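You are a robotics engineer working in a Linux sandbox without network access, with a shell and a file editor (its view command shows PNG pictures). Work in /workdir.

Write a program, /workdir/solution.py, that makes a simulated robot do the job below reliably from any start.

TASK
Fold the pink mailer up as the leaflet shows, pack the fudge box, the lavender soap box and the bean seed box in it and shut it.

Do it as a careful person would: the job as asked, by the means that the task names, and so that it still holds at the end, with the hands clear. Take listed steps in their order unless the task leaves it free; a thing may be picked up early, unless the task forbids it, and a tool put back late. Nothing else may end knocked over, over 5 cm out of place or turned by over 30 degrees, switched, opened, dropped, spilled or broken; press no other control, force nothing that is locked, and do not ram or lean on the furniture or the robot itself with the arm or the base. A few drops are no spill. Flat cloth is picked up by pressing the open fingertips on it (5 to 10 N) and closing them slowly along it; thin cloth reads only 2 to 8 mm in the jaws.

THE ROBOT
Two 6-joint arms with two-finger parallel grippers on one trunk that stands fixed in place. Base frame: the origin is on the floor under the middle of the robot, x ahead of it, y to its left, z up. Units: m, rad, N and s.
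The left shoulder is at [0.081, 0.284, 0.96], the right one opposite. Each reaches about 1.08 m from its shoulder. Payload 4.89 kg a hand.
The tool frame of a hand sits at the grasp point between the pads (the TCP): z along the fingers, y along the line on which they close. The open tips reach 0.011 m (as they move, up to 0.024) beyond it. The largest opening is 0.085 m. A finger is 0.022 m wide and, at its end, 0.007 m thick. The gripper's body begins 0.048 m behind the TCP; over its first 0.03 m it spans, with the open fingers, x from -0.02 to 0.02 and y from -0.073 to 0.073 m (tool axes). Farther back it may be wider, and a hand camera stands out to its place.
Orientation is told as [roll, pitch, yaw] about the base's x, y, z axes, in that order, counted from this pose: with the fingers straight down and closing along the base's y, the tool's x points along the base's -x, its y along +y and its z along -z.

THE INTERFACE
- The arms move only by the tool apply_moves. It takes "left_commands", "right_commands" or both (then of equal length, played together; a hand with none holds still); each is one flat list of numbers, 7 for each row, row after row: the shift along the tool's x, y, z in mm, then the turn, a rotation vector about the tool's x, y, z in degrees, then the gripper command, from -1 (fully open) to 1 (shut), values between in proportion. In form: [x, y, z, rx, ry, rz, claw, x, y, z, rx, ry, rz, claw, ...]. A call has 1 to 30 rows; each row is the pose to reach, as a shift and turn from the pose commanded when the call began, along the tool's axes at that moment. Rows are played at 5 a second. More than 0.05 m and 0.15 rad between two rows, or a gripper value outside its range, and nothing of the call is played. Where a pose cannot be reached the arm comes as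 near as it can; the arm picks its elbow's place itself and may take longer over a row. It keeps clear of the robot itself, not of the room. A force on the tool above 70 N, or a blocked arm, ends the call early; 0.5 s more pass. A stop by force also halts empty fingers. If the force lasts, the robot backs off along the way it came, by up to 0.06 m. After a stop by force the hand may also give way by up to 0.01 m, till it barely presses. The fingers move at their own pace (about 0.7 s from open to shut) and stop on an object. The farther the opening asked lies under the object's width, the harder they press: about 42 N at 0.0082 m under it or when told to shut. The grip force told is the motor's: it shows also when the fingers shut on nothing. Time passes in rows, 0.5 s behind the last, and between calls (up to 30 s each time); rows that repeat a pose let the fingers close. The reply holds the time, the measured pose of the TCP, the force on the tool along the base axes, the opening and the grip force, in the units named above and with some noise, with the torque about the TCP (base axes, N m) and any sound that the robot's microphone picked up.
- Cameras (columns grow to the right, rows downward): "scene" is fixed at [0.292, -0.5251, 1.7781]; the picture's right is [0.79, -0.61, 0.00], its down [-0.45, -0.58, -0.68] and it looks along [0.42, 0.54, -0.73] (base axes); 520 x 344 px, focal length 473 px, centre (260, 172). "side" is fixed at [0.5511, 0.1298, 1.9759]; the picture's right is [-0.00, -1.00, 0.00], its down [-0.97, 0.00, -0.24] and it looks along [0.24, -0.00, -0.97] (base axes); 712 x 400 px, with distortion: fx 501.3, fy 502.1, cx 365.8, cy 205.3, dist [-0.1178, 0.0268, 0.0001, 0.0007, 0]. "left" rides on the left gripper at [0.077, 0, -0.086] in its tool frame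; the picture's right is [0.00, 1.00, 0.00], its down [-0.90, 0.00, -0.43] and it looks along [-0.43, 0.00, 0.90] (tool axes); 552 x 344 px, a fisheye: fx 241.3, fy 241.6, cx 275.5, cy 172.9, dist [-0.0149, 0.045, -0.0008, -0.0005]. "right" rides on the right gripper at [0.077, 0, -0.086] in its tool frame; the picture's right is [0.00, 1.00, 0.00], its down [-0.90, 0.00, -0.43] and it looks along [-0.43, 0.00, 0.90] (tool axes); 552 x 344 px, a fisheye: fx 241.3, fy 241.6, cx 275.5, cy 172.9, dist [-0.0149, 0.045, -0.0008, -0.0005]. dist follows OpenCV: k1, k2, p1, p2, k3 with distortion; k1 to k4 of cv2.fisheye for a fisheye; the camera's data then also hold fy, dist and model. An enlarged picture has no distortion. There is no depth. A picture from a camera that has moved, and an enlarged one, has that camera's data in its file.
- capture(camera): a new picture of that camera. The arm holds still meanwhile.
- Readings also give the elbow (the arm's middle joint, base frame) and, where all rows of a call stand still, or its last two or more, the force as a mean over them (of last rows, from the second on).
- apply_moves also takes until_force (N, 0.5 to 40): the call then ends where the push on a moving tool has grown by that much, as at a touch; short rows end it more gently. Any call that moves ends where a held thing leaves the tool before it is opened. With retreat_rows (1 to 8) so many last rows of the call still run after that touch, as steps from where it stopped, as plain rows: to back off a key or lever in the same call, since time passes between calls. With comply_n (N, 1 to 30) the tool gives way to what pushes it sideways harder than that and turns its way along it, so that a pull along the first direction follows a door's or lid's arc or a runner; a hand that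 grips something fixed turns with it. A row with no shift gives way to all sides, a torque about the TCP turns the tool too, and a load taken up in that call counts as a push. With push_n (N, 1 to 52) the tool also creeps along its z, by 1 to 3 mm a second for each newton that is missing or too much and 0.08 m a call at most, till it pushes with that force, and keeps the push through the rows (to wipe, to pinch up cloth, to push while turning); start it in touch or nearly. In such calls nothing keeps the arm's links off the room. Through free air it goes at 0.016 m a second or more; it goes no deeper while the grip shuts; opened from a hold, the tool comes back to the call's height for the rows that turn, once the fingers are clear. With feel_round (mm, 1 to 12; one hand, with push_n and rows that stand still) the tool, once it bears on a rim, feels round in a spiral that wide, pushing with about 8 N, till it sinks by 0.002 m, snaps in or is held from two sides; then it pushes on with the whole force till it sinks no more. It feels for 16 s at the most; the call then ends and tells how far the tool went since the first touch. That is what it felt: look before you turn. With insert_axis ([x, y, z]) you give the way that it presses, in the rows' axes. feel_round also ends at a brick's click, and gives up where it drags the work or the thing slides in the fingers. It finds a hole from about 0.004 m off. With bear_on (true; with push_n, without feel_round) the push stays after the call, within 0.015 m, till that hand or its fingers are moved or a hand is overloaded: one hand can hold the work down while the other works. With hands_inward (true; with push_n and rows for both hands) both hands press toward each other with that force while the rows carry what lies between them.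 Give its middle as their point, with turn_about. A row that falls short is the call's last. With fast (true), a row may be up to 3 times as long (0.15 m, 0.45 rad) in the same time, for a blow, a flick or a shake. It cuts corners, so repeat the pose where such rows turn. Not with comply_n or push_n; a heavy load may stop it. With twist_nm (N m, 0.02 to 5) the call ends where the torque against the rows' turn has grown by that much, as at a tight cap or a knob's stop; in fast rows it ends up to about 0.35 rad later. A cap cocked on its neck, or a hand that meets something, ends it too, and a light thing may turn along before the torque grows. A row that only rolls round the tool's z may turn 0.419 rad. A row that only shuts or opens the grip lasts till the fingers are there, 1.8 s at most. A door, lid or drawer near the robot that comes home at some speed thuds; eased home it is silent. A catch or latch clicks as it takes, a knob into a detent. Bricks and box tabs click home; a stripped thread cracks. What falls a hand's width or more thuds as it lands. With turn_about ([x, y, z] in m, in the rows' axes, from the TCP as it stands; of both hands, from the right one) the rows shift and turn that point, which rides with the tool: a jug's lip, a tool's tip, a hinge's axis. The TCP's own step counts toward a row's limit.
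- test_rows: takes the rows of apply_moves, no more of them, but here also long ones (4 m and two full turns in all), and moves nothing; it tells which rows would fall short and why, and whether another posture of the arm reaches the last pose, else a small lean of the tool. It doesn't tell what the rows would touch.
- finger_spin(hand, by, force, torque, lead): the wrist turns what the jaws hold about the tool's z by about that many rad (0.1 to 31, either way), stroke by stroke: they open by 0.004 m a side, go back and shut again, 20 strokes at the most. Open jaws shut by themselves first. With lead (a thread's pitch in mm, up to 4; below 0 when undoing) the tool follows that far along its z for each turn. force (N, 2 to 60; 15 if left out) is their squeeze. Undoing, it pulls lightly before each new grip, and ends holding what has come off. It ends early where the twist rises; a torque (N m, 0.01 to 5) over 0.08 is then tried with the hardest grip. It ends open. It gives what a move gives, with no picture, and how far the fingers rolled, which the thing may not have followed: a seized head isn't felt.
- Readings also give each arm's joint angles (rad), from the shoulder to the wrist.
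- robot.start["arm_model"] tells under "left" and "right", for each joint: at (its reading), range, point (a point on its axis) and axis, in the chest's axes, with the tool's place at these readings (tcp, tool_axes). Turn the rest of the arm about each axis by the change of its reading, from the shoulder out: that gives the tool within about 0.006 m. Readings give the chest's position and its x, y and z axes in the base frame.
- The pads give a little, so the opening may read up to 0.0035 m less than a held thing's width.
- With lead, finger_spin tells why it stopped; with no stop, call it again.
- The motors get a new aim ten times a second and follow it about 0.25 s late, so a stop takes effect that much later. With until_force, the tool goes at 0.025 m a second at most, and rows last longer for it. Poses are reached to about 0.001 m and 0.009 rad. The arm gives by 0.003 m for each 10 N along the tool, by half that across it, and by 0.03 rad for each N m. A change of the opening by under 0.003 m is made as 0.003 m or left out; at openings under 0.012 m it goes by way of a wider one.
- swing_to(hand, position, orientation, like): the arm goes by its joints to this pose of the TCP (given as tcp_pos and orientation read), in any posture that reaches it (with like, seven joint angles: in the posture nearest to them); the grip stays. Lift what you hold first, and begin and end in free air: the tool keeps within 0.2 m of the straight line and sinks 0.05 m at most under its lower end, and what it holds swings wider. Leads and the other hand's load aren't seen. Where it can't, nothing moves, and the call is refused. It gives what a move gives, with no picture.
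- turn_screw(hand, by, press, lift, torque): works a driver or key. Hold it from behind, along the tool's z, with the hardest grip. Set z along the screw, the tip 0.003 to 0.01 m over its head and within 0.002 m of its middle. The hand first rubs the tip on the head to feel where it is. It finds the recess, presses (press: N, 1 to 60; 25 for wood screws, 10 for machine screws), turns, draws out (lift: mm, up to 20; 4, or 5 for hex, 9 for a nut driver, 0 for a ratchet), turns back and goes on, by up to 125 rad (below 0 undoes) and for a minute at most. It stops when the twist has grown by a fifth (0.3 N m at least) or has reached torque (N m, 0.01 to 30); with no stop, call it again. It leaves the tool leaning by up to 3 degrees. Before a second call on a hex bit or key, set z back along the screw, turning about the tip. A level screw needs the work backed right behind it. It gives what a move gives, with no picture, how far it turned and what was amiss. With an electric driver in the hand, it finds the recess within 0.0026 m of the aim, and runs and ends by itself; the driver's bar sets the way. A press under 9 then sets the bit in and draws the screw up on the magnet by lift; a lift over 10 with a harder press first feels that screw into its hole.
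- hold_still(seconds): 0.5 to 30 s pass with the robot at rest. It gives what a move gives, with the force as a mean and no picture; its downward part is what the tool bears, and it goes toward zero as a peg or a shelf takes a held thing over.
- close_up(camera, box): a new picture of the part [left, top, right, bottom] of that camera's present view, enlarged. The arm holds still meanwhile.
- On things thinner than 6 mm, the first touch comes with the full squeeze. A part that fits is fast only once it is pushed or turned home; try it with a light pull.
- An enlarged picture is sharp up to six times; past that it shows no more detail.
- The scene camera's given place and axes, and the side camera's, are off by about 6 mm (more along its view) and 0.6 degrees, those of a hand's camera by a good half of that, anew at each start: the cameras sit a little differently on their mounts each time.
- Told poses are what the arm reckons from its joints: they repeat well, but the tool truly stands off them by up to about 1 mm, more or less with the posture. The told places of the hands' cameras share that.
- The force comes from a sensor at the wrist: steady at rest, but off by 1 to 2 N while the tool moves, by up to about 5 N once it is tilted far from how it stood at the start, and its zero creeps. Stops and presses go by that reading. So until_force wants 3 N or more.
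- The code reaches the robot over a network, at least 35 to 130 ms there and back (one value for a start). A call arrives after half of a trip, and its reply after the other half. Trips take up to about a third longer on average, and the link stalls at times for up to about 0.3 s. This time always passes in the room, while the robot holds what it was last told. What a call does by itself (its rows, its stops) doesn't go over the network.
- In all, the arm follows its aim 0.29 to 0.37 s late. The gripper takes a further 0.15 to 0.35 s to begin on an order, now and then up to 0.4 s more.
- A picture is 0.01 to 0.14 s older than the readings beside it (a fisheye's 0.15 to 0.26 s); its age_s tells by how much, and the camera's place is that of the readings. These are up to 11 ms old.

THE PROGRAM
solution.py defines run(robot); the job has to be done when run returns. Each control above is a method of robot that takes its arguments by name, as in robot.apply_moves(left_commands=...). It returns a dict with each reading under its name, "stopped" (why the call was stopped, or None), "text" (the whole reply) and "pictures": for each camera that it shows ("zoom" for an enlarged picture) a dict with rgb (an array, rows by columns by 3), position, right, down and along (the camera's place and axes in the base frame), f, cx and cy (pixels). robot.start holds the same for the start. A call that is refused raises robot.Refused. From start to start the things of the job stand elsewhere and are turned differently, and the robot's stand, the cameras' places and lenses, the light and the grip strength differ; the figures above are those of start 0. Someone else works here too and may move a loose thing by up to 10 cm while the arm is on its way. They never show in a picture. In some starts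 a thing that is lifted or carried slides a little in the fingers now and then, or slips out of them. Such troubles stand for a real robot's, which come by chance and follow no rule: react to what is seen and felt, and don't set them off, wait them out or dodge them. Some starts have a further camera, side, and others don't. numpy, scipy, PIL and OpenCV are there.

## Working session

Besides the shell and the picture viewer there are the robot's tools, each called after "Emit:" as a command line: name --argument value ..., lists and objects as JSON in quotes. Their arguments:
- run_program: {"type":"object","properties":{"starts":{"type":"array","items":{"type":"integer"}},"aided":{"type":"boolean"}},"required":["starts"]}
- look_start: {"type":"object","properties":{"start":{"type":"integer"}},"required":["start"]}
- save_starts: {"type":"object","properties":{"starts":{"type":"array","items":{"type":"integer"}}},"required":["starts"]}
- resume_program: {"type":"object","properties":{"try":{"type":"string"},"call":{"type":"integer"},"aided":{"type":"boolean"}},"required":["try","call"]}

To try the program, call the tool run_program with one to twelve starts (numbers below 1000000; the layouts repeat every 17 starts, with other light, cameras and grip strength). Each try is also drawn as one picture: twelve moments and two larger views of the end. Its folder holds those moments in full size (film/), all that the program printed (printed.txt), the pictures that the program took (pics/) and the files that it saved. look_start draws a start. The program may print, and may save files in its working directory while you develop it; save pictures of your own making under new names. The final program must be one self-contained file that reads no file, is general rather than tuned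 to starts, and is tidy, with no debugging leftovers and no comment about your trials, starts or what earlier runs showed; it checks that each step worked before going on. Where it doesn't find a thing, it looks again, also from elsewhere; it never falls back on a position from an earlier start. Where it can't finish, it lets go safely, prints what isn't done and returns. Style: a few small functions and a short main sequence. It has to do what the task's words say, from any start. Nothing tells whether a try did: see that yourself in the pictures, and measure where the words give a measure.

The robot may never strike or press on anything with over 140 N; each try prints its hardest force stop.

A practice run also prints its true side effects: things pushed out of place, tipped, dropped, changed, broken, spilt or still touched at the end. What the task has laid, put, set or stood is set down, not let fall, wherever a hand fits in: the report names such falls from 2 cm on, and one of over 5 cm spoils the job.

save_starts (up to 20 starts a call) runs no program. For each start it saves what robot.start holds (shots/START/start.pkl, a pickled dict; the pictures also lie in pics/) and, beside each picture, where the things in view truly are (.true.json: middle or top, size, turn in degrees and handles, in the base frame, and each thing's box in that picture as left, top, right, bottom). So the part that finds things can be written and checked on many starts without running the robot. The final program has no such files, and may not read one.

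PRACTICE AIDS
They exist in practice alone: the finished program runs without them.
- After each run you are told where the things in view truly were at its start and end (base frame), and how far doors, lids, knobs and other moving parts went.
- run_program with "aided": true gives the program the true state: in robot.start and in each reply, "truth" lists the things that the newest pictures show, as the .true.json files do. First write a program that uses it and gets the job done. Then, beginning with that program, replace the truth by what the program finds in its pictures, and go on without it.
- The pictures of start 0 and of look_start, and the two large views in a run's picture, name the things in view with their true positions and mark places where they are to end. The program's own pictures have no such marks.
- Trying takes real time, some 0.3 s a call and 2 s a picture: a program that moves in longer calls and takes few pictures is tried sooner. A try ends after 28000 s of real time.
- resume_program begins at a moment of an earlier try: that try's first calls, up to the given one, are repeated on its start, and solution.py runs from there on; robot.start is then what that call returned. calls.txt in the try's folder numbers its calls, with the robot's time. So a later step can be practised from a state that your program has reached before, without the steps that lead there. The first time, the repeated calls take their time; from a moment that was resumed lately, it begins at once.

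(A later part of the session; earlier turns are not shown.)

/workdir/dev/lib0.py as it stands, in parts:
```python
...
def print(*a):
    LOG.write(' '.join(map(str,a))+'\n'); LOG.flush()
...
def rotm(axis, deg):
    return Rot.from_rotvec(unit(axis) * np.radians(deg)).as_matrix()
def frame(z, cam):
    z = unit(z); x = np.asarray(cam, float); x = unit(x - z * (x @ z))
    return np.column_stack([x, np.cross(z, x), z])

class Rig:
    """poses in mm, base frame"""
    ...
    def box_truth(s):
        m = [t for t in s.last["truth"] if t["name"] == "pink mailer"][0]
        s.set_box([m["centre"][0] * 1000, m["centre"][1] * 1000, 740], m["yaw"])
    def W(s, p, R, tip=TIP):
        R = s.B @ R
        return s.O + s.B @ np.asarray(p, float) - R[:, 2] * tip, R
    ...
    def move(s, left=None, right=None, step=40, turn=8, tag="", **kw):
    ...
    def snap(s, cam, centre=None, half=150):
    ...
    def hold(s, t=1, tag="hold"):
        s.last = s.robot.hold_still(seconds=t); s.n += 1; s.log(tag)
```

```bash
/workdir/dev/last
```

```text
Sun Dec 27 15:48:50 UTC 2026
runs/005_start10
#1 above t=3/6 | l [-29.9  29.6 120.1] e[ 0.1 -0.4  0.1] F[-1.2 -0.7  0.7] op0.0 | r [  49.7 -134.9  119.7] e[-0.4  0.  -0.3] F[ 0.2  0.2 -0.1] op0.0 | box[0. 0. 1.] yaw-87.0 tilt0 
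#2 near t=4/8 | l [-20.1  30.5   9.6] e[-0.1  0.5 -0.4] F[-1.   0.2  0.5] op0.0 | r [  49.7 -129.7    8. ] e[-0.3  0.2  0. ] F[-0.2  0.1  0.5] op0.0 | box[0. 0. 1.] yaw-87.0 tilt0 
#3 bear t=6/13 | l [-17.7  31.5   7.6] e[0. 0. 0.] F[-7.  -2.8 18.1] op0.0 | box[2.1 1.9 1. ] yaw-87.0 tilt0 
ht_mean force: [-0.17, 0.01, 0.71]
right_torque: [0.02, -0.01, 0.02]
right_opening: 0.0
right_finger_force: 27.8
right_joint angles: [0.424, 0.698, 0.0, 1.639, 2.34, 1.574, -1.197]
right_elbow: [0.3061, -0.3009, 1.285]
left joints allow a turn about the tool's z of: [1.745, -4.363]
chest position: [-0.0006, 0.0002, 0.96]
chest axes: [[1.0, 0.0, 0.0005], [0.0, 1.0, -0.0001], [-0.0005, 0.0001, 1.0]]
#5 over t=7/17 | r [  50.1 -132.2   15.1] e[ 0.  -0.3  0.1] F[ 0.   0.3 -0.3] op0.0 | box[2.1 1.9 1. ] yaw-87.0 tilt0 
#6 down t=8/20 | r [  49.7 -126.7    0.6] e[-0.4 -0.8  0.6] F[ 0.2 -0.1  0.4] op0.0 | box[2.1 1.9 1. ] yaw-87.0 tilt0 
#7 in -117.5 t=9/22 | r [  49.8 -125.1    0.4] e[-0.3 -0.7  0.4] F[-0.3 -1.4  2.2] op0.0 | box[2.1 1.9 1. ] yaw-87.0 tilt0 
#8 in -116.5 t=10/24 | r [  50.1 -123.8    0.5] e[ 0.1 -0.4  0.5] F[ 0.1 -0.2  0.2] op0.0 | box[2.1 1.9 1. ] yaw-87.0 tilt0 
#9 in -115.5 t=11/26 | r [  49.8 -123.3    0.4] e[-0.3 -0.9  0.4] F[ 1.  -0.5  1.9] op0.0 | box[2.1 1.9 1. ] yaw-87.0 tilt0 
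#10 in -114.5 t=12/28 | r [  49.9 -121.9    0.7] e[-0.1 -0.5  0.7] F[ 0.2 -0.5  0.1] op0.0 | box[2.1 1.9 1. ] yaw-87.0 tilt0 
#11 in -113.5 t=13/31 | r [  49.7 -121.3    0.4] e[-0.4 -1.   0.4] F[ 0.4 -0.6  0.8] op0.0 | box[2.1 1.9 1. ] yaw-87.0 tilt0 
#12 up 2 t=14/33 | r [  49.8 -121.2    1.9] e[-0.3 -0.8 -0.1] F[-0.2 -1.3 -0.3] op0.0 | box[2.1 1.9 1. ] yaw-87.0 tilt0 FW=1
#13 up 4 t=15/35 | r [  50.  -120.6    4.3] e[-0.  -0.2  0.3] F[-0.7  0.3 -0.6] op0.0 | box[2.1 1.9 1. ] yaw-87.0 tilt0 FW=1
#14 up 8 t=17/39 | r [  50.2 -120.5    8. ] e[ 0.2 -0.6  0. ] F[-0.4 -0.2 -0.8] op0.0 | box[2.1 1.9 1. ] yaw-87.0 tilt0 FW=1
#15 up 14 t=18/44 | r [  50.2 -119.    14.6] e[ 0.1 -0.4  0.6] F[-0.2  0.2 -0.5] op0.0 | box[2.1 1.9 1. ] yaw-87.0 tilt0 FW=1
#16 away t=19/48 | r [  50.3 -142.1   14.4] e[ 0.2 -0.2  0.4] F[0.  0.7 0.2] op0.0 | box[2.1 1.9 1. ] yaw-87.0 tilt0 FW=1
#16 both t=19/48 | l [-17.4  31.7   7.6] e[0.3 0.2 0. ] F[-6.4 -3.  19.1] op0.0 | r [  50.3 -142.1   14.4] e[ 0.2 -0.2  0.4] F[0.  0.7 0.2] op0.0 | box[2.1 1.9 1. ] yaw-87.0 tilt0 FW=1
#17 over t=23/54 | r [  50.2 -136.1   15.6] e[ 0.1 -0.1  0.6] F[ 0.1 -0.6 -0.2] op0.0 | box[2.1 1.9 1. ] yaw-87.0 tilt0 FW=1
#18 down t=24/58 | r [  49.8 -130.8    0.7] e[-0.3 -0.9  0.7] F[-0.1 -0.2 -0.2] op0.0 | box[2.1 1.9 1. ] yaw-87.0 tilt0 FW=1
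#19 in -117.5 t=24/60 | r [  49.9 -129.     0.8] e[-0.2 -0.6  0.8] F[ 0.2 -0.3 -0.1] op0.0 | box[2.1 1.9 1. ] yaw-87.0 tilt0 FW=1
#20 in -116.5 t=26/64 | r [  49.7 -127.8    0.3] e[-0.3 -0.3  0.3] F[-0.3 -1.4  1.7] op0.0 | box[2.1 1.9 1. ] yaw-87.0 tilt0 FW=1
#21 in -115.5 t=27/66 | r [  50.1 -126.8    0.4] e[ 0.  -0.4  0.4] F[ 1.3 -1.5  2.5] op0.0 | box[2.1 1.9 1. ] yaw-87.0 tilt0 FW=1
#22 in -114.5 t=28/67 | r [  49.7 -125.9    0.3] e[-0.3 -0.4  0.3] F[-0.8 -1.5  2.5] op0.0 | box[2.1 1.9 1. ] yaw-87.0 tilt0 FW=1
#23 in -113.5 t=29/71 | r [  49.8 -125.7    0.3] e[-0.2 -1.2  0.3] F[-1.2 -3.5  2.4] op0.0 | box[2.1 1.9 1. ] yaw-87.0 tilt0 FW=1
#24 up 2 t=30/75 | r [  50.  -125.7    0.4] e[-0.  -1.1 -1.6] F[ 0.4 -4.  -0.8] op0.0 | box[3.1 1.8 1. ] yaw-87.0 tilt0 FW=1
#25 up 4 t=31/79 | r [  49.8 -125.5    3.5] e[-0.2 -1.  -0.5] F[ 0.4 -2.6 -1.2] op0.0 | box[3.1 1.8 1. ] yaw-87.0 tilt0 FW=2
#26 up 8 t=33/85 | r [  49.5 -123.7    7.5] e[-0.5  0.2 -0.5] F[-0.6  0.  -0.9] op0.0 | box[3.1 1.8 1. ] yaw-87.0 tilt0 FW=1
#27 up 14 t=35/89 | r [  50.1 -122.6   13.2] e[ 0.   0.  -0.8] F[-0.3  0.3 -0.3] op0.0 | box[3.1 1.8 1. ] yaw-87.0 tilt0 FW=1
#28 away t=36/93 | r [  50.  -145.9   13.7] e[-0.1 -0.  -0.3] F[-0.3  0.4  0.5] op0.0 | box[3.1 1.8 1. ] yaw-87.0 tilt0 FW=1
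#29 both t=36/94 | l [-17.1  32.2   7.7] e[0.6 0.6 0.1] F[-5.3 -2.1 19.3] op0.0 | r [  50.  -145.9   13.7] e[-0.1 -0.  -0.3] F[-0.3  0.4  0.5] op0.0 | box[3.1 1.8 1. ] yaw-87.0 tilt0 FW=1
#30 over t=39/100 | r [ 59.8 -82.8   1.8] e[-0.2 -0.2 -0.2] F[ 0.1 -0.3 -0.4] op85.1 | box[3.1 1.8 1. ] yaw-87.0 tilt0 FW=1
#31 down t=40/101 | r [ 59.9 -76.1 -11.4] e[-0.1  0.3  1.6] F[-0.3 -0.3  3.9] op85.8 | box[3.1 1.8 1. ] yaw-87.0 tilt0 FW=1
#32 in -117.5 t=41/104 | r [ 59.8 -74.6 -11.6] e[-0.2  0.3  1.4] F[ 1.8 -1.   3.4] op85.8 | box[3.1 1.8 1. ] yaw-87.0 tilt0 FW=1
#33 in -116.5 t=42/106 | r [ 59.8 -73.6 -12.2] e[-0.3  0.3  0.8] F[ 1.2 -0.6  3. ] op86.6 | box[3.1 1.8 1. ] yaw-87.0 tilt0 FW=1
#34 in -115.5 t=43/107 | r [ 59.5 -72.9 -12.3] e[-0.5  0.1  0.7] F[ 1.1 -1.2  2.5] op85.8 | box[3.1 1.8 1. ] yaw-87.0 tilt0 FW=1
#35 in -114.5 t=44/109 | r [ 59.5 -72.4 -12.5] e[-0.5 -0.4  0.5] F[-0.2 -2.   3.5] op86.6 | box[3.1 1.8 1. ] yaw-87.0 tilt0 FW=1
#36 in -113.5 t=45/111 | r [ 59.5 -72.2 -12.5] e[-0.5 -1.2  0.5] F[-0.4 -3.3  2.4] op86.6 | box[3.1 1.8 1. ] yaw-87.0 tilt0 FW=1
#37 up 2 t=46/113 | r [ 59.6 -72.  -11.1] e[-0.4 -1.  -0.1] F[-1.  -3.1  0.4] op85.8 | box[3.1 1.8 1. ] yaw-87.0 tilt0 FW=2
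#38 up 4 t=47/116 | r [ 59.8 -71.5  -9.9] e[-0.2 -0.5 -0.9] F[-0.4 -2.5 -0.3] op85.5 | box[3.2 2.8 1. ] yaw-87.0 tilt0 FW=3
#39 up 8 t=48/119 | r [ 60.1 -69.9  -4.6] e[0.1 0.6 0.4] F[-0.1 -0.6 -1. ] op85.1 | box[3.2 2.8 1. ] yaw-87.0 tilt0 FW=1
#40 up 14 t=50/122 | r [ 60.3 -69.    0.2] e[ 0.3  0.3 -0.8] F[-0.1  0.  -1.2] op85.1 | box[3.2 2.8 1. ] yaw-87.0 tilt0 FW=1
#41 away t=51/124 | r [ 60.  -92.5   0.7] e[ 0.   0.  -0.3] F[ 0.1  0.5 -0.2] op85.1 | box[3.2 2.8 1. ] yaw-87.0 tilt0 FW=1
#42 both t=51/125 | l [-16.8  32.3   7.7] e[0.8 0.8 0.1] F[-4.6 -1.7 19.3] op0.0 | r [ 60.  -92.5   0.7] e[ 0.   0.  -0.3] F[ 0.1  0.5 -0.2] op85.1 | box[3.2 2.8 1. ] yaw-87.0 tilt0 FW=1
005_zoom.png 035_zoom.png 050_zoom.png 
```

```bash
cd /workdir/dev; cat > mont <<'E'
#!/usr/bin/env python3
import sys,glob,cv2,numpy as np
# mont [run|-] cols [scale] [names...]
a=sys.argv[1:]
d=sorted(glob.glob('/workdir/runs/*'))[-1] if a[0]=='-' else sorted(glob.glob(f'/workdir/runs/{a[0]}*'))[-1]
cols=int(a[1]); sc=float(a[2]) if len(a)>2 else 1
fs=[f for f in sorted(glob.glob(d+'/pics/*.png')) if not f.split('/')[-1].startswith('000')]
if len(a)>3:
    if a[3]=='film': fs=sorted(glob.glob(d+'/film/*.png'))
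    elif ':' in a[3]: i,j=[int(x) if x else None for x in a[3].split(':')]; fs=fs[i:j]
    else: fs=[f for n in a[3:] for f in fs if f.split('/')[-1].startswith(n)]
ims=[cv2.imread(f) for f in fs]
ims=[cv2.resize(i,None,fx=sc,fy=sc,interpolation=cv2.INTER_AREA if sc<1 else cv2.INTER_CUBIC) for i in ims]
H=max(i.shape[0] for i in ims); W=max(i.shape[1] for i in ims)
out=np.zeros((H*((len(ims)+cols-1)//cols),W*min(cols,len(ims)),3),np.uint8)
for k,(i,f) in enumerate(zip(ims,fs)):
    i=i.copy(); cv2.putText(i,f.split('/')[-1][:-4],(4,16),0,0.5,(0,255,255),1)
    out[k//cols*H:k//cols*H+i.shape[0],k%cols*W:k%cols*W+i.shape[1]]=i
cv2.imwrite('/workdir/my/m.png',out); print(out.shape)
E
chmod +x mont; ./mont - 3
```

```text
(344, 1560, 3)
```

View /workdir/my/m.png

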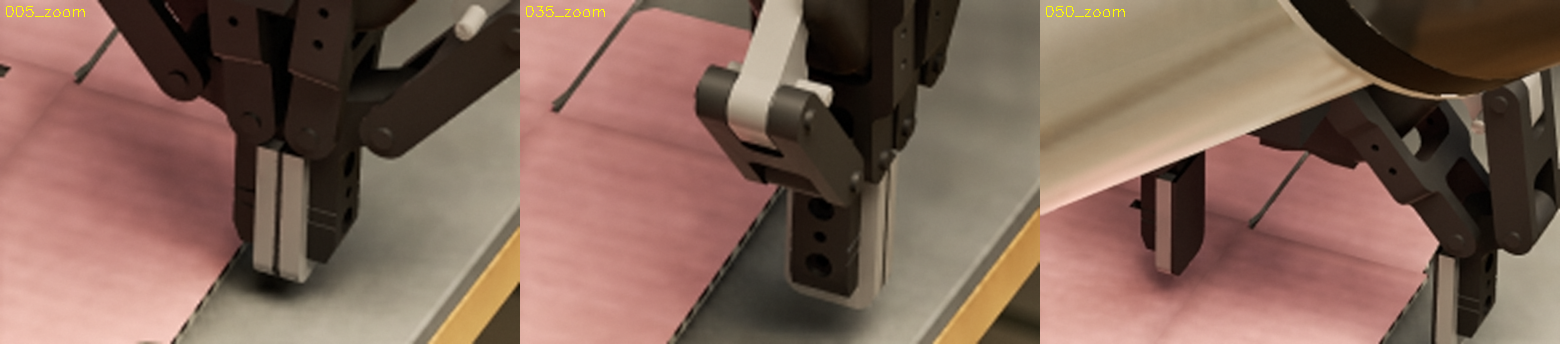

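```bash
cd /workdir/dev; cat > e4.py <<'E'
def run(robot):
    g = Rig(robot); g.box_truth()
    RL = frame([0.45,0,-1],[-1,0,0]); RR = frame([0,0,-1],[0,-1,0])
    g.move(left=[(*g.W([-30,30,120],RL),1)], right=[(*g.W([50,-135,120],RR),1)], tag="above")
    g.move(left=[g.W([-30,30,9],RL)], right=[g.W([50,-131,8],RR)], tag="near")
    r=g.move(left=[g.W([-30,30,8],RL)]*5, push_n=25, bear_on=True, insert_axis=list(RL.T@[0,0,-1]), tag="bear")
    g.move(right=[g.W([50,-130,0],RR)], tag="down")
    def pt(a,r,low=1.3):
        a=np.radians(a); return g.W([50,-54-11-r*np.cos(a),1.3-low+r*np.sin(a)],RR)
    g.move(right=[pt(0,60.3)], step=1, tag="in")
    for a in (4,10,20,30):
        g.move(right=[pt(x,60.3) for x in np.arange(0,a+1,2) if x>g.__dict__.get("a",0)], tag=f"lift {a}"); g.a=a
    g.snap("scene",[50,-100,20],80)
    def push(a,h):
        a=np.radians(a); return g.W([50,-54-11-1.3/np.sin(a)-(62*np.cos(a) if a<np.pi/2 else h/np.tan(a)),h],RR)
    g.move(right=[push(45,25)], step=3, tag="45"); g.hold()
    g.move(right=[push(60,30)], step=3, tag="60"); g.hold()
    g.move(right=[g.W([50,-140,30],RR)], step=10, tag="release"); g.hold(2)
    g.move(right=[push(60,30)], step=10, tag="60")
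    g.move(right=[push(90,50)], step=5, tag="90"); g.hold()
    g.move(right=[g.W([50,-130,40],RR)], step=10, tag="release"); g.hold(2)
    g.move(right=[push(90,50)], step=10, tag="90")
    g.move(right=[push(120,45)], step=5, tag="120"); g.hold()
    g.snap("scene",[50,-50,40],150)
    g.move(right=[push(90,50),g.W([50,-120,45],RR)], step=10, tag="release"); g.hold(2); g.hold(10)
E
./mk lib0.py e4.py
```

```text
(no output)
```

Emit:
run_program --starts '[10]' --aided true

```text
start 10: the program ran to its end; ended at 59 s after 28 calls; force stops 0; side effects: gift mailer is still touched; picture: runs/006_start10/film.png
truly, at the start (base frame, m): pink mailer middle [0.731, 0.028, 0.741], turned -87.0 degrees; fudge box middle [0.695, 0.374, 0.749], turned 166.0 degrees; pink mailer inside top [0.735, 0.028, 0.743], turned -87.0 degrees; lavender soap box middle [0.653, -0.233, 0.749], turned 126.0 degrees; bean seed box middle [0.785, -0.421, 0.749], turned -78.0 degrees; pink mailer left inner wall middle [0.721, 0.227, 0.741], turned to 0.0 degrees (shut 90.0, open 0.0); pink mailer left front ear middle [0.641, 0.142, 0.741], turned to -0.0 degrees (shut 90.0, open 0.0); pink mailer left wall top middle [0.722, 0.192, 0.741], turned to 0.0 degrees (shut 90.0, open 0.0); pink mailer left outer wall middle [0.724, 0.158, 0.741], turned to -0.0 degrees (shut 90.0, open 0.0); pink mailer left back ear middle [0.809, 0.151, 0.741], turned to 0.0 degrees (shut 90.0, open 0.0); pink mailer front wall middle [0.646, 0.023, 0.741], turned to 0.0 degrees (shut 90.0, open 0.0); pink mailer right inner wall middle [0.742, -0.171, 0.741], turned to 0.0 degrees (shut 90.0, open 0.0); pink mailer right front ear middle [0.654, -0.095, 0.741], turned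 to -0.0 degrees (shut 90.0, open 0.0); pink mailer right wall top middle [0.74, -0.137, 0.741], turned to 0.0 degrees (shut 90.0, open 0.0); pink mailer right outer wall middle [0.738, -0.102, 0.741], turned to -0.0 degrees (shut 90.0, open 0.0); pink mailer back wall middle [0.817, 0.032, 0.741], turned to -0.0 degrees (shut 90.0, open 0.0)
truly, at the end (base frame, m): pink mailer middle [0.733, 0.028, 0.741], turned -87.0 degrees; fudge box middle [0.695, 0.374, 0.749], turned 166.0 degrees; pink mailer inside top [0.737, 0.028, 0.743], turned -87.0 degrees; lavender soap box middle [0.653, -0.233, 0.749], turned 126.0 degrees; bean seed box middle [0.785, -0.421, 0.749], turned -78.0 degrees; pink mailer back wall middle [0.818, 0.033, 0.741], turned to 0.0 degrees (shut 90.0, open 0.0); pink mailer front wall middle [0.647, 0.023, 0.742], turned to 0.7 degrees (shut 90.0, open 0.0); pink mailer left outer wall middle [0.725, 0.157, 0.742], turned to 0.0 degrees (shut 90.0, open 0.0); pink mailer left back ear middle [0.81, 0.151, 0.742], turned to 0.0 degrees (shut 90.0, open 0.0); pink mailer right front ear middle [0.655, -0.096, 0.742], turned to -0.0 degrees (shut 90.0, open 0.0); pink mailer left wall top middle [0.723, 0.192, 0.742], turned to -0.0 degrees (shut 90.0, open 0.0); pink mailer left front ear middle [0.642, 0.141, 0.742], turned to 0.0 degrees (shut 90.0, open 0.0); pink mailer lid middle [0.902, 0.037, 0.742], turned to -0.0 degrees (shut 90.0, open 0.0); pink mailer left lid wing middle [0.895, 0.147, 0.741], turned to 0.0 degrees (shut 90.0, open 0.0); pink mailer right outer wall middle [0.74, -0.102, 0.742], turned to 0.0 degrees (shut 90.0, open 0.0); pink mailer left inner wall middle [0.721, 0.226, 0.742], turned to -0.0 degrees (shut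 90.0, open 0.0)
truly, parts that move: pink mailer left inner wall turns from 90 (shut) to 0 (open) degrees: 0 at the start, 0 to 0 on the way, -0 at the end; pink mailer left front ear turns from 90 (shut) to 0 (open) degrees: -0 at the start, -0 to -0 on the way, 0 at the end; pink mailer left wall top turns from 90 (shut) to 0 (open) degrees: 0 at the start, 0 to 0 on the way, -0 at the end; pink mailer left outer wall turns from 90 (shut) to 0 (open) degrees: -0 at the start, -0 to -0 on the way, 0 at the end; pink mailer left back ear turns from 90 (shut) to 0 (open) degrees: 0 at the start, 0 to 0 on the way, 0 at the end; pink mailer front wall turns from 90 (shut) to 0 (open) degrees: 0 at the start, 0 to 2.6 on the way, 0.7 at the end; pink mailer right inner wall turns from 90 (shut) to 0 (open) degrees: 0 at the start, 0 to 0 on the way, 0 at the end; pink mailer right front ear turns from 90 (shut) to 0 (open) degrees: -0 at the start, -0 to -0 on the way, -0 at the end
```

```bash
/workdir/dev/last; /workdir/dev/mont - 3
```

```text
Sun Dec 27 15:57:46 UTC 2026
runs/006_start10
#1 above t=3/7 | l [-29.8  29.7 119.4] e[ 0.3 -0.2 -0.6] F[-1.1 -0.5  0.4] op0.0 | r [  49.8 -134.9  120. ] e[-0.3  0.   0. ] F[ 0.1  0.4 -0.1] op0.0 | box[0. 0. 1.] yaw-87.0 tilt0 
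#2 near t=5/11 | l [-30.1  30.6   9.3] e[-0.2  0.6  0.3] F[-0.8 -0.3  0.1] op0.0 | r [  50.2 -130.4    8. ] e[0.  0.6 0. ] F[ 0.2 -0.   0.4] op0.0 | box[0. 0. 1.] yaw-87.0 tilt0 
#3 bear t=6/17 | l [-29.9  30.5   7.6] e[0. 0. 0.] F[-2.2 -7.3 24.9] op0.0 | box[0. 0. 1.] yaw-87.0 tilt0 
#4 down t=8/25 | r [  49.7 -129.6    0.4] e[-0.4  0.3  0.4] F[-0.1  0.   1.4] op0.0 | box[0. 0. 1.] yaw-87.0 tilt0 
#5 in t=10/34 | r [  49.8 -127.2    0.4] e[-0.3 -1.9  0.4] F[ 0.4 -5.5  3.6] op0.0 | box[0.1 1.  1. ] yaw-87.0 tilt0 
#6 lift 4 t=11/41 | r [  50.3 -126.3    3.3] e[ 0.2 -1.  -0.9] F[ 0.3 -3.  -0.8] op0.0 | box[0.1 1.  1. ] yaw-87.0 tilt0 FW=3
#7 lift 10 t=13/46 | r [  50.2 -124.    10.6] e[0.2 0.3 0.1] F[ 0.4  0.1 -0.4] op0.0 | box[0.1 1.  1. ] yaw-87.0 tilt0 FW=1
#8 lift 20 t=14/53 | r [  50.2 -121.6   21.2] e[ 0.1 -0.   0.6] F[ 0.6 -0.  -0.4] op0.0 | box[0.1 1.  1. ] yaw-87.0 tilt0 FW=1
#9 lift 30 t=16/59 | r [  50.  -117.1   30.5] e[-0.1  0.   0.4] F[-0.  -0.2 -0.8] op0.0 | box[0.1 1.  1. ] yaw-87.0 tilt0 FW=1
#11 45 t=18/65 | r [  50.4 -110.4   25.3] e[0.3 0.2 0.3] F[-0.4 -0.1 -0.1] op0.0 | box[0.1 1.  1. ] yaw-87.0 tilt0 FW=1
#12 hold t=19/71 | l [-30.1  31.6   7.7] e[-0.2  1.   0.1] F[-0.5 -3.6 24.2] op0.0 | r [  50.2 -110.5   25.1] e[0.1 0.1 0.1] F[-0.1  0.2  0. ] op0.0 | box[0.1 1.  1. ] yaw-87.0 tilt0 FW=1
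#13 60 t=21/77 | r [ 50.  -97.3  30.2] e[-0.   0.2  0.2] F[ 0.4 -0.4  0. ] op0.0 | box[0.1 1.  1. ] yaw-87.0 tilt0 FW=1
#14 hold t=23/83 | l [-30.1  31.6   7.7] e[-0.2  1.   0.1] F[-0.3 -3.1 24.6] op0.0 | r [ 49.7 -97.4  30.2] e[-0.3  0.1  0.2] F[ 0.3 -0.2 -0.1] op0.0 | box[0.1 1.  1. ] yaw-87.0 tilt0 FW=1
#15 release t=24/89 | r [  50.1 -139.6   30.2] e[0.1 0.3 0.2] F[ 0.2  0.6 -0.4] op0.0 | box[0.1 1.  1. ] yaw-87.0 tilt0 FW=1
#16 hold t=27/98 | l [-30.1  31.6   7.7] e[-0.2  1.   0.1] F[-0.2 -2.9 24.5] op0.0 | r [  50.  -139.7   30.2] e[-0.   0.3  0.2] F[ 0.2  0.3 -0.6] op0.0 | box[0.1 1.  1. ] yaw-87.0 tilt0 FW=1
#17 60 t=29/104 | r [ 50.4 -97.1  30. ] e[0.3 0.3 0. ] F[-0.4 -0.1 -0.1] op0.0 | box[0.1 1.  1. ] yaw-87.0 tilt0 FW=1
#18 90 t=31/112 | r [ 49.9 -66.   50.1] e[-0.2  0.2  0.1] F[ 0.1 -0.6 -0.6] op0.0 | box[0.1 1.  1. ] yaw-87.0 tilt0 FW=1
#19 hold t=33/117 | l [-30.1  31.6   7.7] e[-0.2  1.   0.1] F[-0.6 -2.9 24.3] op0.0 | r [ 49.9 -66.   50.1] e[-0.2  0.2  0.1] F[ 0.1 -0.3 -0.5] op0.0 | box[0.1 1.  1. ] yaw-87.0 tilt0 FW=1
#20 release t=35/125 | r [  50.4 -129.7   39.5] e[ 0.4  0.2 -0.5] F[-0.  1.  0.] op0.0 | box[0.1 1.  1. ] yaw-87.0 tilt0 FW=1
#21 hold t=38/133 | l [-30.1  31.7   7.7] e[-0.2  1.1  0.1] F[-0.4 -3.2 24.5] op0.0 | r [  50.4 -130.    40. ] e[ 0.4 -0.   0. ] F[ 0.1  0.7 -0.1] op0.0 | box[0.1 1.  1. ] yaw-87.0 tilt0 FW=1
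#22 90 t=40/141 | r [ 50.  -66.5  50.1] e[-0.1 -0.2  0.1] F[ 0.1 -0.1  0.1] op0.0 | box[0.1 1.  1. ] yaw-87.0 tilt0 FW=1
#23 120 t=42/147 | r [ 50.1 -40.4  45. ] e[0.1 0.  0. ] F[-0.5 -0.6 -0.3] op0.0 | box[0.1 1.  1. ] yaw-87.0 tilt0 FW=1
#24 hold t=43/152 | l [-30.1  31.7   7.7] e[-0.2  1.1  0.1] F[-0.4 -3.  24.2] op0.0 | r [ 50.1 -40.4  45. ] e[0.1 0.  0. ] F[-0.3 -0.4 -0.5] op0.0 | box[0.1 1.  1. ] yaw-87.0 tilt0 FW=1
#26 release t=46/160 | r [  50.  -119.6   44.8] e[-0.1  0.3 -0.2] F[ 0.1 -0.1 -0.2] op0.0 | box[0.1 1.  1. ] yaw-87.0 tilt0 FW=1
#27 hold t=49/167 | l [-30.1  31.7   7.7] e[-0.2  1.1  0.1] F[-0.3 -2.7 24.3] op0.0 | r [  50.1 -119.8   45.2] e[-0.   0.1  0.2] F[ 0.1 -0.2 -0.3] op0.0 | box[0.1 1.  1. ] yaw-87.0 tilt0 FW=1
#28 hold t=59/202 | l [-30.1  31.8   7.7] e[-0.2  1.2  0.1] F[-0.3 -2.8 24.4] op0.0 | r [  50.1 -119.8   45.2] e[-0.   0.1  0.2] F[ 0.1  0.1 -0.1] op0.0 | box[0.1 2.  1. ] yaw-87.0 tilt0 FW=1
012_zoom.png 032_zoom.png (344, 1040, 3)
```

View /workdir/my/m.png

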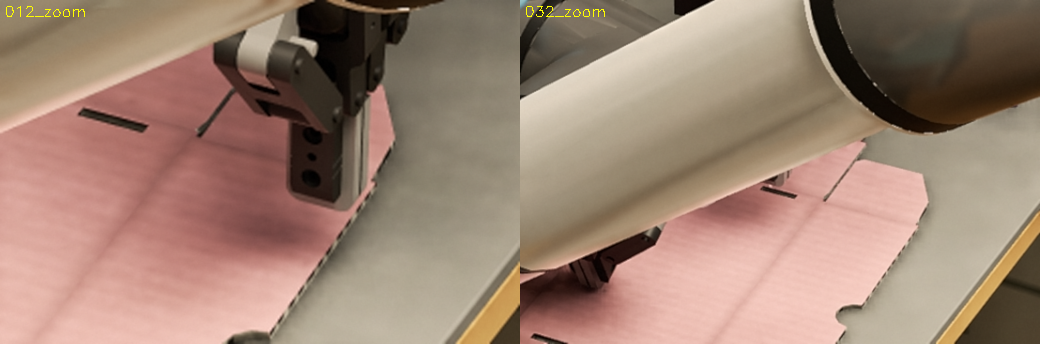

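```bash
cd /workdir/dev; cat >> lib0.py <<'E'
    def ang(s, name):
        for x in s.last["truth"]:
            if "moves" in x and "".join(w[0] for w in x["name"].split()[2:]).upper() == name: return x["now"]
        return float("nan")
E
cat > e5.py <<'E'
def run(robot):
    g = Rig(robot); g.box_truth()
    RL = frame([0.45,0,-1],[-1,0,0]); RR = frame([0,0,-1],[0,-1,0])
    g.move(left=[(*g.W([-30,30,30],RL),1),g.W([-30,30,9],RL)], right=[(*g.W([50,-131,30],RR),1),g.W([50,-131,8],RR)], tag="above")
    r=g.move(left=[g.W([-30,30,8],RL)]*4, push_n=30, bear_on=True, insert_axis=list(RL.T@[0,0,-1]), tag="bear")
    def pt(a,r,low=1.3):
        a=np.radians(a); return g.W([50,-54-11-r*np.cos(a),1.3-low+r*np.sin(a)],RR)
    for over in (4,6):
        g.box_truth()
        g.move(right=[g.W([50,-131,10],RR),g.W([50,-130,0],RR),pt(0,62.3-over)], tag="in")
        for a in ((3,6),(9,12,15),(20,25,30)):
            g.move(right=[pt(x,62.3-over) for x in a], tag=f"lift {a}")
            if g.ang("FW")<a[-1]/3: break
        else: break
    else: return
    def push(a,h):
        a=np.radians(a); return g.W([50,-54-11-1.3/np.sin(a)-(62*np.cos(a) if a<np.pi/2 else h/np.tan(a)),h],RR)
    g.move(right=[push(45,25)], step=3, tag="45")
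    g.move(right=[push(60,30)]*3, step=3, tag="60")
    g.move(right=[g.W([50,-135,20],RR)], step=15, tag="release")
    g.move(right=[push(60,20),push(90,50)], step=10, tag="90"); g.hold(0.5)
    g.move(right=[g.W([50,-130,30],RR)], step=15, tag="release")
    g.move(right=[push(90,45),push(120,45)], step=10, tag="120"); g.hold(0.5)
    g.move(right=[push(90,50),g.W([50,-120,45],RR)], step=15, tag="release"); g.hold(3)
E
./mk lib0.py e5.py
```

```text
(no output)
```

Emit:
run_program --starts '[10]' --aided true

```text
start 10: the program ran to its end; ended at 13 s after 8 calls; force stops 0; side effects: gift mailer is still touched; picture: runs/007_start10/film.png
truly, at the start (base frame, m): pink mailer middle [0.731, 0.028, 0.741], turned -87.0 degrees; fudge box middle [0.695, 0.374, 0.749], turned 166.0 degrees; pink mailer inside top [0.735, 0.028, 0.743], turned -87.0 degrees; lavender soap box middle [0.653, -0.233, 0.749], turned 126.0 degrees; bean seed box middle [0.785, -0.421, 0.749], turned -78.0 degrees; pink mailer left inner wall middle [0.721, 0.227, 0.741], turned to 0.0 degrees (shut 90.0, open 0.0); pink mailer left front ear middle [0.641, 0.142, 0.741], turned to -0.0 degrees (shut 90.0, open 0.0); pink mailer left wall top middle [0.722, 0.192, 0.741], turned to 0.0 degrees (shut 90.0, open 0.0); pink mailer left outer wall middle [0.724, 0.158, 0.741], turned to -0.0 degrees (shut 90.0, open 0.0); pink mailer left back ear middle [0.809, 0.151, 0.741], turned to 0.0 degrees (shut 90.0, open 0.0); pink mailer front wall middle [0.646, 0.023, 0.741], turned to 0.0 degrees (shut 90.0, open 0.0); pink mailer right inner wall middle [0.742, -0.171, 0.741], turned to 0.0 degrees (shut 90.0, open 0.0); pink mailer right front ear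 middle [0.654, -0.095, 0.741], turned to -0.0 degrees (shut 90.0, open 0.0); pink mailer right wall top middle [0.74, -0.137, 0.741], turned to 0.0 degrees (shut 90.0, open 0.0); pink mailer right outer wall middle [0.738, -0.102, 0.741], turned to -0.0 degrees (shut 90.0, open 0.0); pink mailer back wall middle [0.817, 0.032, 0.741], turned to -0.0 degrees (shut 90.0, open 0.0)
truly, at the end (base frame, m): pink mailer middle [0.736, 0.027, 0.741], turned -85.0 degrees; fudge box middle [0.695, 0.374, 0.749], turned 166.0 degrees; pink mailer inside top [0.74, 0.028, 0.743], turned -85.0 degrees; lavender soap box middle [0.653, -0.233, 0.749], turned 126.0 degrees; bean seed box middle [0.785, -0.421, 0.749], turned -78.0 degrees; pink mailer front wall middle [0.651, 0.02, 0.742], turned to -0.0 degrees (shut 90.0, open 0.0); pink mailer back wall middle [0.821, 0.035, 0.742], turned to 0.1 degrees (shut 90.0, open 0.0); pink mailer right front ear middle [0.662, -0.098, 0.742], turned to 0.0 degrees (shut 90.0, open 0.0); pink mailer left outer wall middle [0.725, 0.157, 0.742], turned to 0.0 degrees (shut 90.0, open 0.0); pink mailer left back ear middle [0.81, 0.153, 0.742], turned to 0.0 degrees (shut 90.0, open 0.0); pink mailer left wall top middle [0.722, 0.192, 0.742], turned to -0.0 degrees (shut 90.0, open 0.0); pink mailer left front ear middle [0.642, 0.139, 0.742], turned to 0.0 degrees (shut 90.0, open 0.0); pink mailer lid middle [0.905, 0.042, 0.742], turned to -0.0 degrees (shut 90.0, open 0.0); pink mailer right outer wall middle [0.747, -0.102, 0.742], turned to 0.3 degrees (shut 90.0, open 0.0); pink mailer left lid wing middle [0.896, 0.152, 0.742], turned to 0.0 degrees (shut 90.0, open 0.0); pink mailer left inner wall middle [0.719, 0.226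, 0.742], turned to -0.0 degrees (shut 90.0, open 0.0)
truly, parts that move: pink mailer left inner wall turns from 90 (shut) to 0 (open) degrees: 0 at the start, 0 to 0 on the way, -0 at the end; pink mailer left front ear turns from 90 (shut) to 0 (open) degrees: -0 at the start, -0 to -0 on the way, 0 at the end; pink mailer left wall top turns from 90 (shut) to 0 (open) degrees: 0 at the start, 0 to 0 on the way, -0 at the end; pink mailer left outer wall turns from 90 (shut) to 0 (open) degrees: -0 at the start, -0 to -0 on the way, 0 at the end; pink mailer left back ear turns from 90 (shut) to 0 (open) degrees: 0 at the start, 0 to 0 on the way, 0 at the end; pink mailer front wall turns from 90 (shut) to 0 (open) degrees: 0 at the start, 0 to 3.9 on the way, -0 at the end; pink mailer right inner wall turns from 90 (shut) to 0 (open) degrees: 0 at the start, 0 to 0 on the way, 0 at the end; pink mailer right front ear turns from 90 (shut) to 0 (open) degrees: -0 at the start, -0 to -0 on the way, 0 at the end
```

```bash
/workdir/dev/last
```

```text
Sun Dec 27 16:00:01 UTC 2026
runs/007_start10
#1 above t=3/5 | l [-30.1  30.3   9.3] e[-0.1  0.3  0.3] F[-1.3 -0.2  0.8] op0.0 | r [  49.2 -130.8    8. ] e[-0.9  0.1  0. ] F[ 0.2 -0.   0.4] op0.0 | box[0. 0. 1.] yaw-87.0 tilt0 
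#2 bear t=5/9 | l [-30.2  30.4   7.8] e[0. 0. 0.] F[-2.9 -9.4 29.1] op0.0 | box[0. 0. 1.] yaw-87.0 tilt0 
#3 in t=6/13 | r [  50.1 -126.6    0.2] e[ 0.  -3.2  0.2] F[ 2.1 -6.2  1.8] op0.0 | box[0.1 1.  1. ] yaw-87.0 tilt0 
#4 lift (3, 6) t=8/19 | r [  50.6 -126.1    4.8] e[ 0.5 -3.  -1.3] F[ 1.4 -4.7 -1.4] op0.0 | box[0.1 1.  1. ] yaw-87.0 tilt0 FW=4
#5 lift (9, 12, 15) t=9/24 | r [  50.2 -122.1   15.7] e[ 0.2 -0.9  0.6] F[-0.1  0.2 -0.4] op0.0 | box[0.1 2.  1. ] yaw-86.0 tilt0 FW=1
#6 in t=10/27 | r [  50.5 -125.7    0.3] e[ 0.4 -4.2  0.3] F[  2.6 -10.9   4. ] op0.0 | box[0.1 2.  1. ] yaw-86.0 tilt0 
#7 lift (3, 6) t=12/30 | r [  51.  -125.2    4.5] e[ 0.8 -4.1 -1.4] F[ 3.4 -8.4 -1.1] op0.0 | box[0.1 2.  1. ] yaw-86.0 tilt0 FW=4
#8 lift (9, 12, 15) t=13/34 | r [  49.8 -120.1   15. ] e[-0.3 -0.8  0.4] F[ 0.1 -0.4 -0.4] op0.0 | box[1.2 2.9 1. ] yaw-85.0 tilt0 
```

```bash
cd /workdir/dev; cat > e6.py <<'E'
def run(robot):
    g = Rig(robot); g.box_truth()
    RL = frame([0.45,0,-1],[-1,0,0]); RR = frame([0,0,-1],[1,0,0])
    g.move(left=[(*g.W([-30,30,30],RL),1),g.W([-30,30,9],RL)], right=[(*g.W([60,-82,30],RR,11),-1)], tag="above")
    r=g.move(left=[g.W([-30,30,8],RL)]*4, push_n=30, bear_on=True, insert_axis=list(RL.T@[0,0,-1]), tag="bear")
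    def pt(a,r,R,off,tip,u):
        a=np.radians(a); return g.W([u,-54-off-r*np.cos(a),0+r*np.sin(a)],R,tip)
    RT=rotm([1,0,0],8)@RR
    RN=frame([0,0,-1],[0,-1,0]); 
    for name,R,off,tip,gr,z0 in (("inner",RR,-42.5,11,-1,1),("narrow",RN,11,24,1,0),("narrow tilted",rotm([1,0,0],7)@RN,11,24,1,1.3)):
        g.box_truth(); g.O[2]+=z0
        g.move(right=[(*g.W([50,-120-off,25],R,tip),gr),g.W([50,-120-off,0],R,tip),pt(0,62.3-4,R,off,tip,50)], tag="in "+name)
        g.move(right=[pt(x,62.3-4,R,off,tip,50) for x in (4,8,12,16,20)], tag=f"lift")
        if g.ang("FW")>10: break
    g.box_truth()
    def push(a,h):
        a=np.radians(a); return g.W([50,-54-off-1.3/np.sin(a)-(62*np.cos(a) if a<np.pi/2 else h/np.tan(a)),h],R,tip)
    if g.ang("FW")>10:
        g.move(right=[pt(x,62.3-4,R,off,tip,50) for x in (25,30,35)], tag=f"lift")
        g.move(right=[push(45,30),push(60,38)], step=3, tag="60"); g.hold(0.5)
        g.move(right=[g.W([50,-122-off,20],R,tip)], step=15, tag="release")
        g.move(right=[push(60,38),push(90,50)], step=10, tag="90"); g.hold(0.5)
        g.move(right=[g.W([50,-122-off,30],R,tip)], step=15, tag="release")
        g.move(right=[push(90,45),push(120,45)], step=10, tag="120"); g.hold(0.5)
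        g.move(right=[push(90,50),g.W([50,-115-off,45],R,tip)], step=15, tag="release"); g.hold(3)
    g.move(right=[(*g.W([50,-120,120],R),1),g.W([200,-90,80],RN)])
    for ax,a in (([0,1,0],0),([0,1,0],15),([0,1,0],30),([0,1,0],45),([1,0,0],-15),([1,0,0],-35)):
        R=rotm(ax,a)@RN; w=7 if ax[1] else 11; z=w*abs(np.sin(np.radians(a)))
        g.move(right=[g.W([200,-90,z+12],R),g.W([200,-90,z+2],R)],tag="tilt")
        g.move(right=[g.W([200,-90,z-8],R)],until_force=3,step=1,tag=f"touch {ax} {a} sharp={z:.1f}")
E
./mk lib0.py e6.py
```

```text
(no output)
```

Emit:
run_program --starts '[10]' --aided true

```text
start 10: the program ran to its end; ended at 39 s after 21 calls; force stops 0; side effects: gift mailer is still touched; picture: runs/008_start10/film.png
truly, at the start (base frame, m): pink mailer middle [0.731, 0.028, 0.741], turned -87.0 degrees; fudge box middle [0.695, 0.374, 0.749], turned 166.0 degrees; pink mailer inside top [0.735, 0.028, 0.743], turned -87.0 degrees; lavender soap box middle [0.653, -0.233, 0.749], turned 126.0 degrees; bean seed box middle [0.785, -0.421, 0.749], turned -78.0 degrees; pink mailer left inner wall middle [0.721, 0.227, 0.741], turned to 0.0 degrees (shut 90.0, open 0.0); pink mailer left front ear middle [0.641, 0.142, 0.741], turned to -0.0 degrees (shut 90.0, open 0.0); pink mailer left wall top middle [0.722, 0.192, 0.741], turned to 0.0 degrees (shut 90.0, open 0.0); pink mailer left outer wall middle [0.724, 0.158, 0.741], turned to -0.0 degrees (shut 90.0, open 0.0); pink mailer left back ear middle [0.809, 0.151, 0.741], turned to 0.0 degrees (shut 90.0, open 0.0); pink mailer front wall middle [0.646, 0.023, 0.741], turned to 0.0 degrees (shut 90.0, open 0.0); pink mailer right inner wall middle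 [0.742, -0.171, 0.741], turned to 0.0 degrees (shut 90.0, open 0.0); pink mailer right front ear middle [0.654, -0.095, 0.741], turned to -0.0 degrees (shut 90.0, open 0.0); pink mailer right wall top middle [0.74, -0.137, 0.741], turned to 0.0 degrees (shut 90.0, open 0.0); pink mailer right outer wall middle [0.738, -0.102, 0.741], turned to -0.0 degrees (shut 90.0, open 0.0); pink mailer back wall middle [0.817, 0.032, 0.741], turned to -0.0 degrees (shut 90.0, open 0.0)
truly, at the end (base frame, m): pink mailer middle [0.735, 0.027, 0.741], turned -86.0 degrees; fudge box middle [0.695, 0.374, 0.749], turned 166.0 degrees; pink mailer inside top [0.739, 0.028, 0.743], turned -86.0 degrees; lavender soap box middle [0.652, -0.234, 0.749], turned 127.0 degrees; bean seed box middle [0.785, -0.421, 0.749], turned -78.0 degrees; pink mailer back wall middle [0.821, 0.034, 0.742], turned to 0.1 degrees (shut 90.0, open 0.0); pink mailer right inner wall middle [0.751, -0.171, 0.742], turned to -0.0 degrees (shut 90.0, open 0.0); pink mailer right front ear middle [0.661, -0.098, 0.742], turned to 0.1 degrees (shut 90.0, open 0.0); pink mailer right wall top middle [0.748, -0.137, 0.742], turned to -0.0 degrees (shut 90.0, open 0.0); pink mailer left outer wall middle [0.725, 0.157, 0.742], turned to 0.0 degrees (shut 90.0, open 0.0); pink mailer left back ear middle [0.81, 0.152, 0.742], turned to 0.0 degrees (shut 90.0, open 0.0); pink mailer right outer wall middle [0.745, -0.102, 0.742], turned to 0.2 degrees (shut 90.0, open 0.0); pink mailer front wall middle [0.65, 0.021, 0.742], turned to -0.0 degrees (shut 90.0, open 0.0); pink mailer left wall top middle [0.723, 0.192, 0.742], turned to -0.0 degrees (shut 90.0, open 0.0); pink mailer left front ear middle [0.642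, 0.139, 0.742], turned to 0.0 degrees (shut 90.0, open 0.0); pink mailer lid middle [0.904, 0.04, 0.742], turned to -0.1 degrees (shut 90.0, open 0.0)
truly, parts that move: pink mailer left inner wall turns from 90 (shut) to 0 (open) degrees: 0 at the start, 0 to 0 on the way, -0 at the end; pink mailer left front ear turns from 90 (shut) to 0 (open) degrees: -0 at the start, -0 to -0 on the way, 0 at the end; pink mailer left wall top turns from 90 (shut) to 0 (open) degrees: 0 at the start, 0 to 0 on the way, -0 at the end; pink mailer left outer wall turns from 90 (shut) to 0 (open) degrees: -0 at the start, -0 to -0 on the way, 0 at the end; pink mailer left back ear turns from 90 (shut) to 0 (open) degrees: 0 at the start, 0 to 0 on the way, 0 at the end; pink mailer front wall turns from 90 (shut) to 0 (open) degrees: 0 at the start, 0 to 0.1 on the way, -0 at the end; pink mailer right inner wall turns from 90 (shut) to 0 (open) degrees: 0 at the start, 0 to 0 on the way, -0 at the end; pink mailer right front ear turns from 90 (shut) to 0 (open) degrees: -0 at the start, -0 to 0.1 on the way, 0.1 at the end
```

```bash
/workdir/dev/last 200
```

```text
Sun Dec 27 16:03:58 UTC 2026
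runs/008_start10
#1 above t=3/7 | l [-29.8  30.4   9.2] e[0.2 0.4 0.2] F[-1.  -1.2  0.9] op0.0 | r [ 59.8 -82.3  16.6] e[-0.1 -0.3 -0.4] F[ 0.2 -0.2  0.4] op85.1 | box[0. 0. 1.] yaw-87.0 tilt0 
#2 bear t=5/11 | l [-29.9  30.4   7.8] e[0. 0. 0.] F[-2.8 -9.5 29. ] op0.0 | box[0. 0. 1.] yaw-87.0 tilt0 
#3 in inner t=6/14 | r [ 49.6 -71.1 -10.9] e[-0.4 -1.3  2.1] F[ 1.  -2.5  3.8] op85.5 | box[0.1 1.  0. ] yaw-87.0 tilt0 
#4 lift t=9/22 | r [ 49.8 -67.2   7. ] e[-0.1 -0.9  0.1] F[ 0.2 -0.1 -0.6] op85.1 | box[0.1 1.  0. ] yaw-87.0 tilt0 
#5 in narrow t=13/34 | r [  49.7 -126.4    0.4] e[-0.2 -3.   0.4] F[ 2.1 -9.5  4.8] op0.0 | box[0.1 1.  1. ] yaw-87.0 tilt0 
#6 lift t=14/41 | r [  50.2 -119.9   19.8] e[ 0.3 -0.2 -0.1] F[ 0.3  0.4 -0.6] op0.0 | box[1.1 1.9 1. ] yaw-86.0 tilt0 
#7 in narrow tilted t=16/45 | r [  50.6 -126.8    0.2] e[ 0.6 -3.2  0.2] F[  1.6 -10.8   4.1] op0.0 | box[ 0.   0.  -0.3] yaw-86.0 tilt0 
#8 lift t=18/51 | r [  49.9 -119.7   19.8] e[-0.1  0.1 -0.2] F[ 0.2 -0.3 -0.2] op0.0 | box[ 0.1  1.  -0.3] yaw-86.0 tilt0 
#9  t=20/57 | r [199.7 -90.5  80.2] e[-0.2 -0.5  0.2] F[-0.  -0.3  0. ] op0.0 | box[0. 0. 1.] yaw-86.0 tilt0 
#10 tilt t=21/62 | r [200.  -90.4   1.9] e[-0.  -0.4 -0.1] F[-0.4  0.4  0.3] op0.0 | box[0. 0. 1.] yaw-86.0 tilt0 
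#11 touch [0, 1, 0] 0 sharp=0.0 t=23/65 | r [199.6 -90.2   0.4] e[-0.4 -0.2  0. ] F[-0.2  1.   1.6] op0.0 STOP row 5 (right hand): the force on the tool changed by as much as was a | box[0. 0. 1.] yaw
#12 tilt t=24/68 | r [200.1 -90.1   3.6] e[ 0.1 -0.2 -0.2] F[0.1 0.1 0.2] op0.0 | box[0. 0. 1.] yaw-86.0 tilt0 
#13 touch [0, 1, 0] 15 sharp=1.8 t=26/73 | r [199.7 -90.3   1.4] e[-0.4 -0.4  0. ] F[-0.3  1.4  2.5] op0.0 STOP row 6 (right hand): the force on the tool changed by as much as was a | box[0. 0. 1.] ya
#14 tilt t=28/77 | r [199.8 -90.7   5.7] e[-0.2 -0.7  0.2] F[-0.7 -0.1  1.1] op0.0 | box[0. 0. 1.] yaw-86.0 tilt0 
#15 touch [0, 1, 0] 30 sharp=3.5 t=29/81 | r [199.8 -90.5   2.2] e[-0.2 -0.5  0. ] F[-1.   1.3  2.8] op0.0 STOP row 5 (right hand): the force on the tool changed by as much as was a | box[0. 0. 1.] ya
#16 tilt t=30/85 | r [199.7 -90.1   7.7] e[-0.3 -0.   0.8] F[-0.9 -0.   1.2] op0.0 | box[0. 0. 1.] yaw-86.0 tilt0 
#17 touch [0, 1, 0] 45 sharp=4.9 t=32/88 | r [199.3 -90.1   5.9] e[-0.8  0.   0. ] F[-0.5  0.8  2.6] op0.0 STOP row 4 (right hand): the force on the tool changed by as much as was a | box[0. 0. 1.] ya
#18 tilt t=34/94 | r [199.5 -90.    5. ] e[-0.5  0.1  0.2] F[-0.8  0.8  0.3] op0.0 | box[0. 0. 1.] yaw-86.0 tilt0 
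#19 touch [1, 0, 0] -15 sharp=2.8 t=36/99 | r [199.6 -89.9   3.1] e[-0.4  0.1  0. ] F[-0.8  1.9  2. ] op0.0 STOP row 5 (right hand): the force on the tool changed by as much as was a | box[0. 0. 1.] y
#20 tilt t=37/104 | r [199.6 -90.4   8.3] e[-0.5 -0.4  0. ] F[-1.1  1.7 -0.2] op0.0 | box[0. 0. 1.] yaw-86.0 tilt0 
#21 touch [1, 0, 0] -35 sharp=6.3 t=39/110 | r [199.8 -90.2   6.5] e[-0.2 -0.2  0. ] F[-1.5  3.1  1.9] op0.0 STOP row 5 (right hand): the force on the tool changed by as much as was a | box[0. 0. 1.] 
```

```bash
cd /workdir/dev; cat > e7.py <<'E'
def run(robot):
    g = Rig(robot); g.box_truth()
    RL = frame([0.45,0,-1],[-1,0,0]); RN=frame([0,0,-1],[0,-1,0])
    g.move(left=[(*g.W([35,30,30],RL),1),g.W([35,30,9],RL)], right=[(*g.W([40,-131,30],RN),1)], tag="above")
    r=g.move(left=[g.W([35,30,8],RL)]*4, push_n=40, bear_on=True, insert_axis=list(RL.T@[0,0,-1]), tag="bear")
    def pt(a,r,R,off=11):
        a=np.radians(a); return g.W([40,-54-off-r*np.cos(a),0+r*np.sin(a)],R)
    for name,R,z0 in (("narrow",RN,0),):
        g.box_truth(); g.O[2]+=z0
        g.move(right=[g.W([40,-131,0],R),pt(0,62.3-6,R)], tag="in "+name)
        for a in (3,5,7,9,11,13,15,18,21,25,30):
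            g.move(right=[pt(a,62.3-6,R)], tag=f"lift {a}"); print("   FW",g.ang("FW"), g.last["right_orientation"],g.last["right_torque"])
            if g.ang("FW")<a/4-1: break
            if a==7: g.snap("scene",[40,-115,10],30)
    def push(a,h):
        a=np.radians(a); return g.W([40,-54-11-1.3/np.sin(a)-(62*np.cos(a) if a<np.pi/2 else h/np.tan(a)),h],R)
    if g.ang("FW")>10:
        g.move(right=[push(45,30),push(60,38)], step=3, tag="60"); g.hold(0.5)
        g.move(right=[g.W([40,-133,20],R)], step=15, tag="release")
        g.move(right=[push(60,38),push(90,50)], step=10, tag="90"); g.hold(0.5)
        g.move(right=[g.W([40,-133,30],R)], step=15, tag="release")
E
./mk lib0.py e7.py
```

```text
(no output)
```

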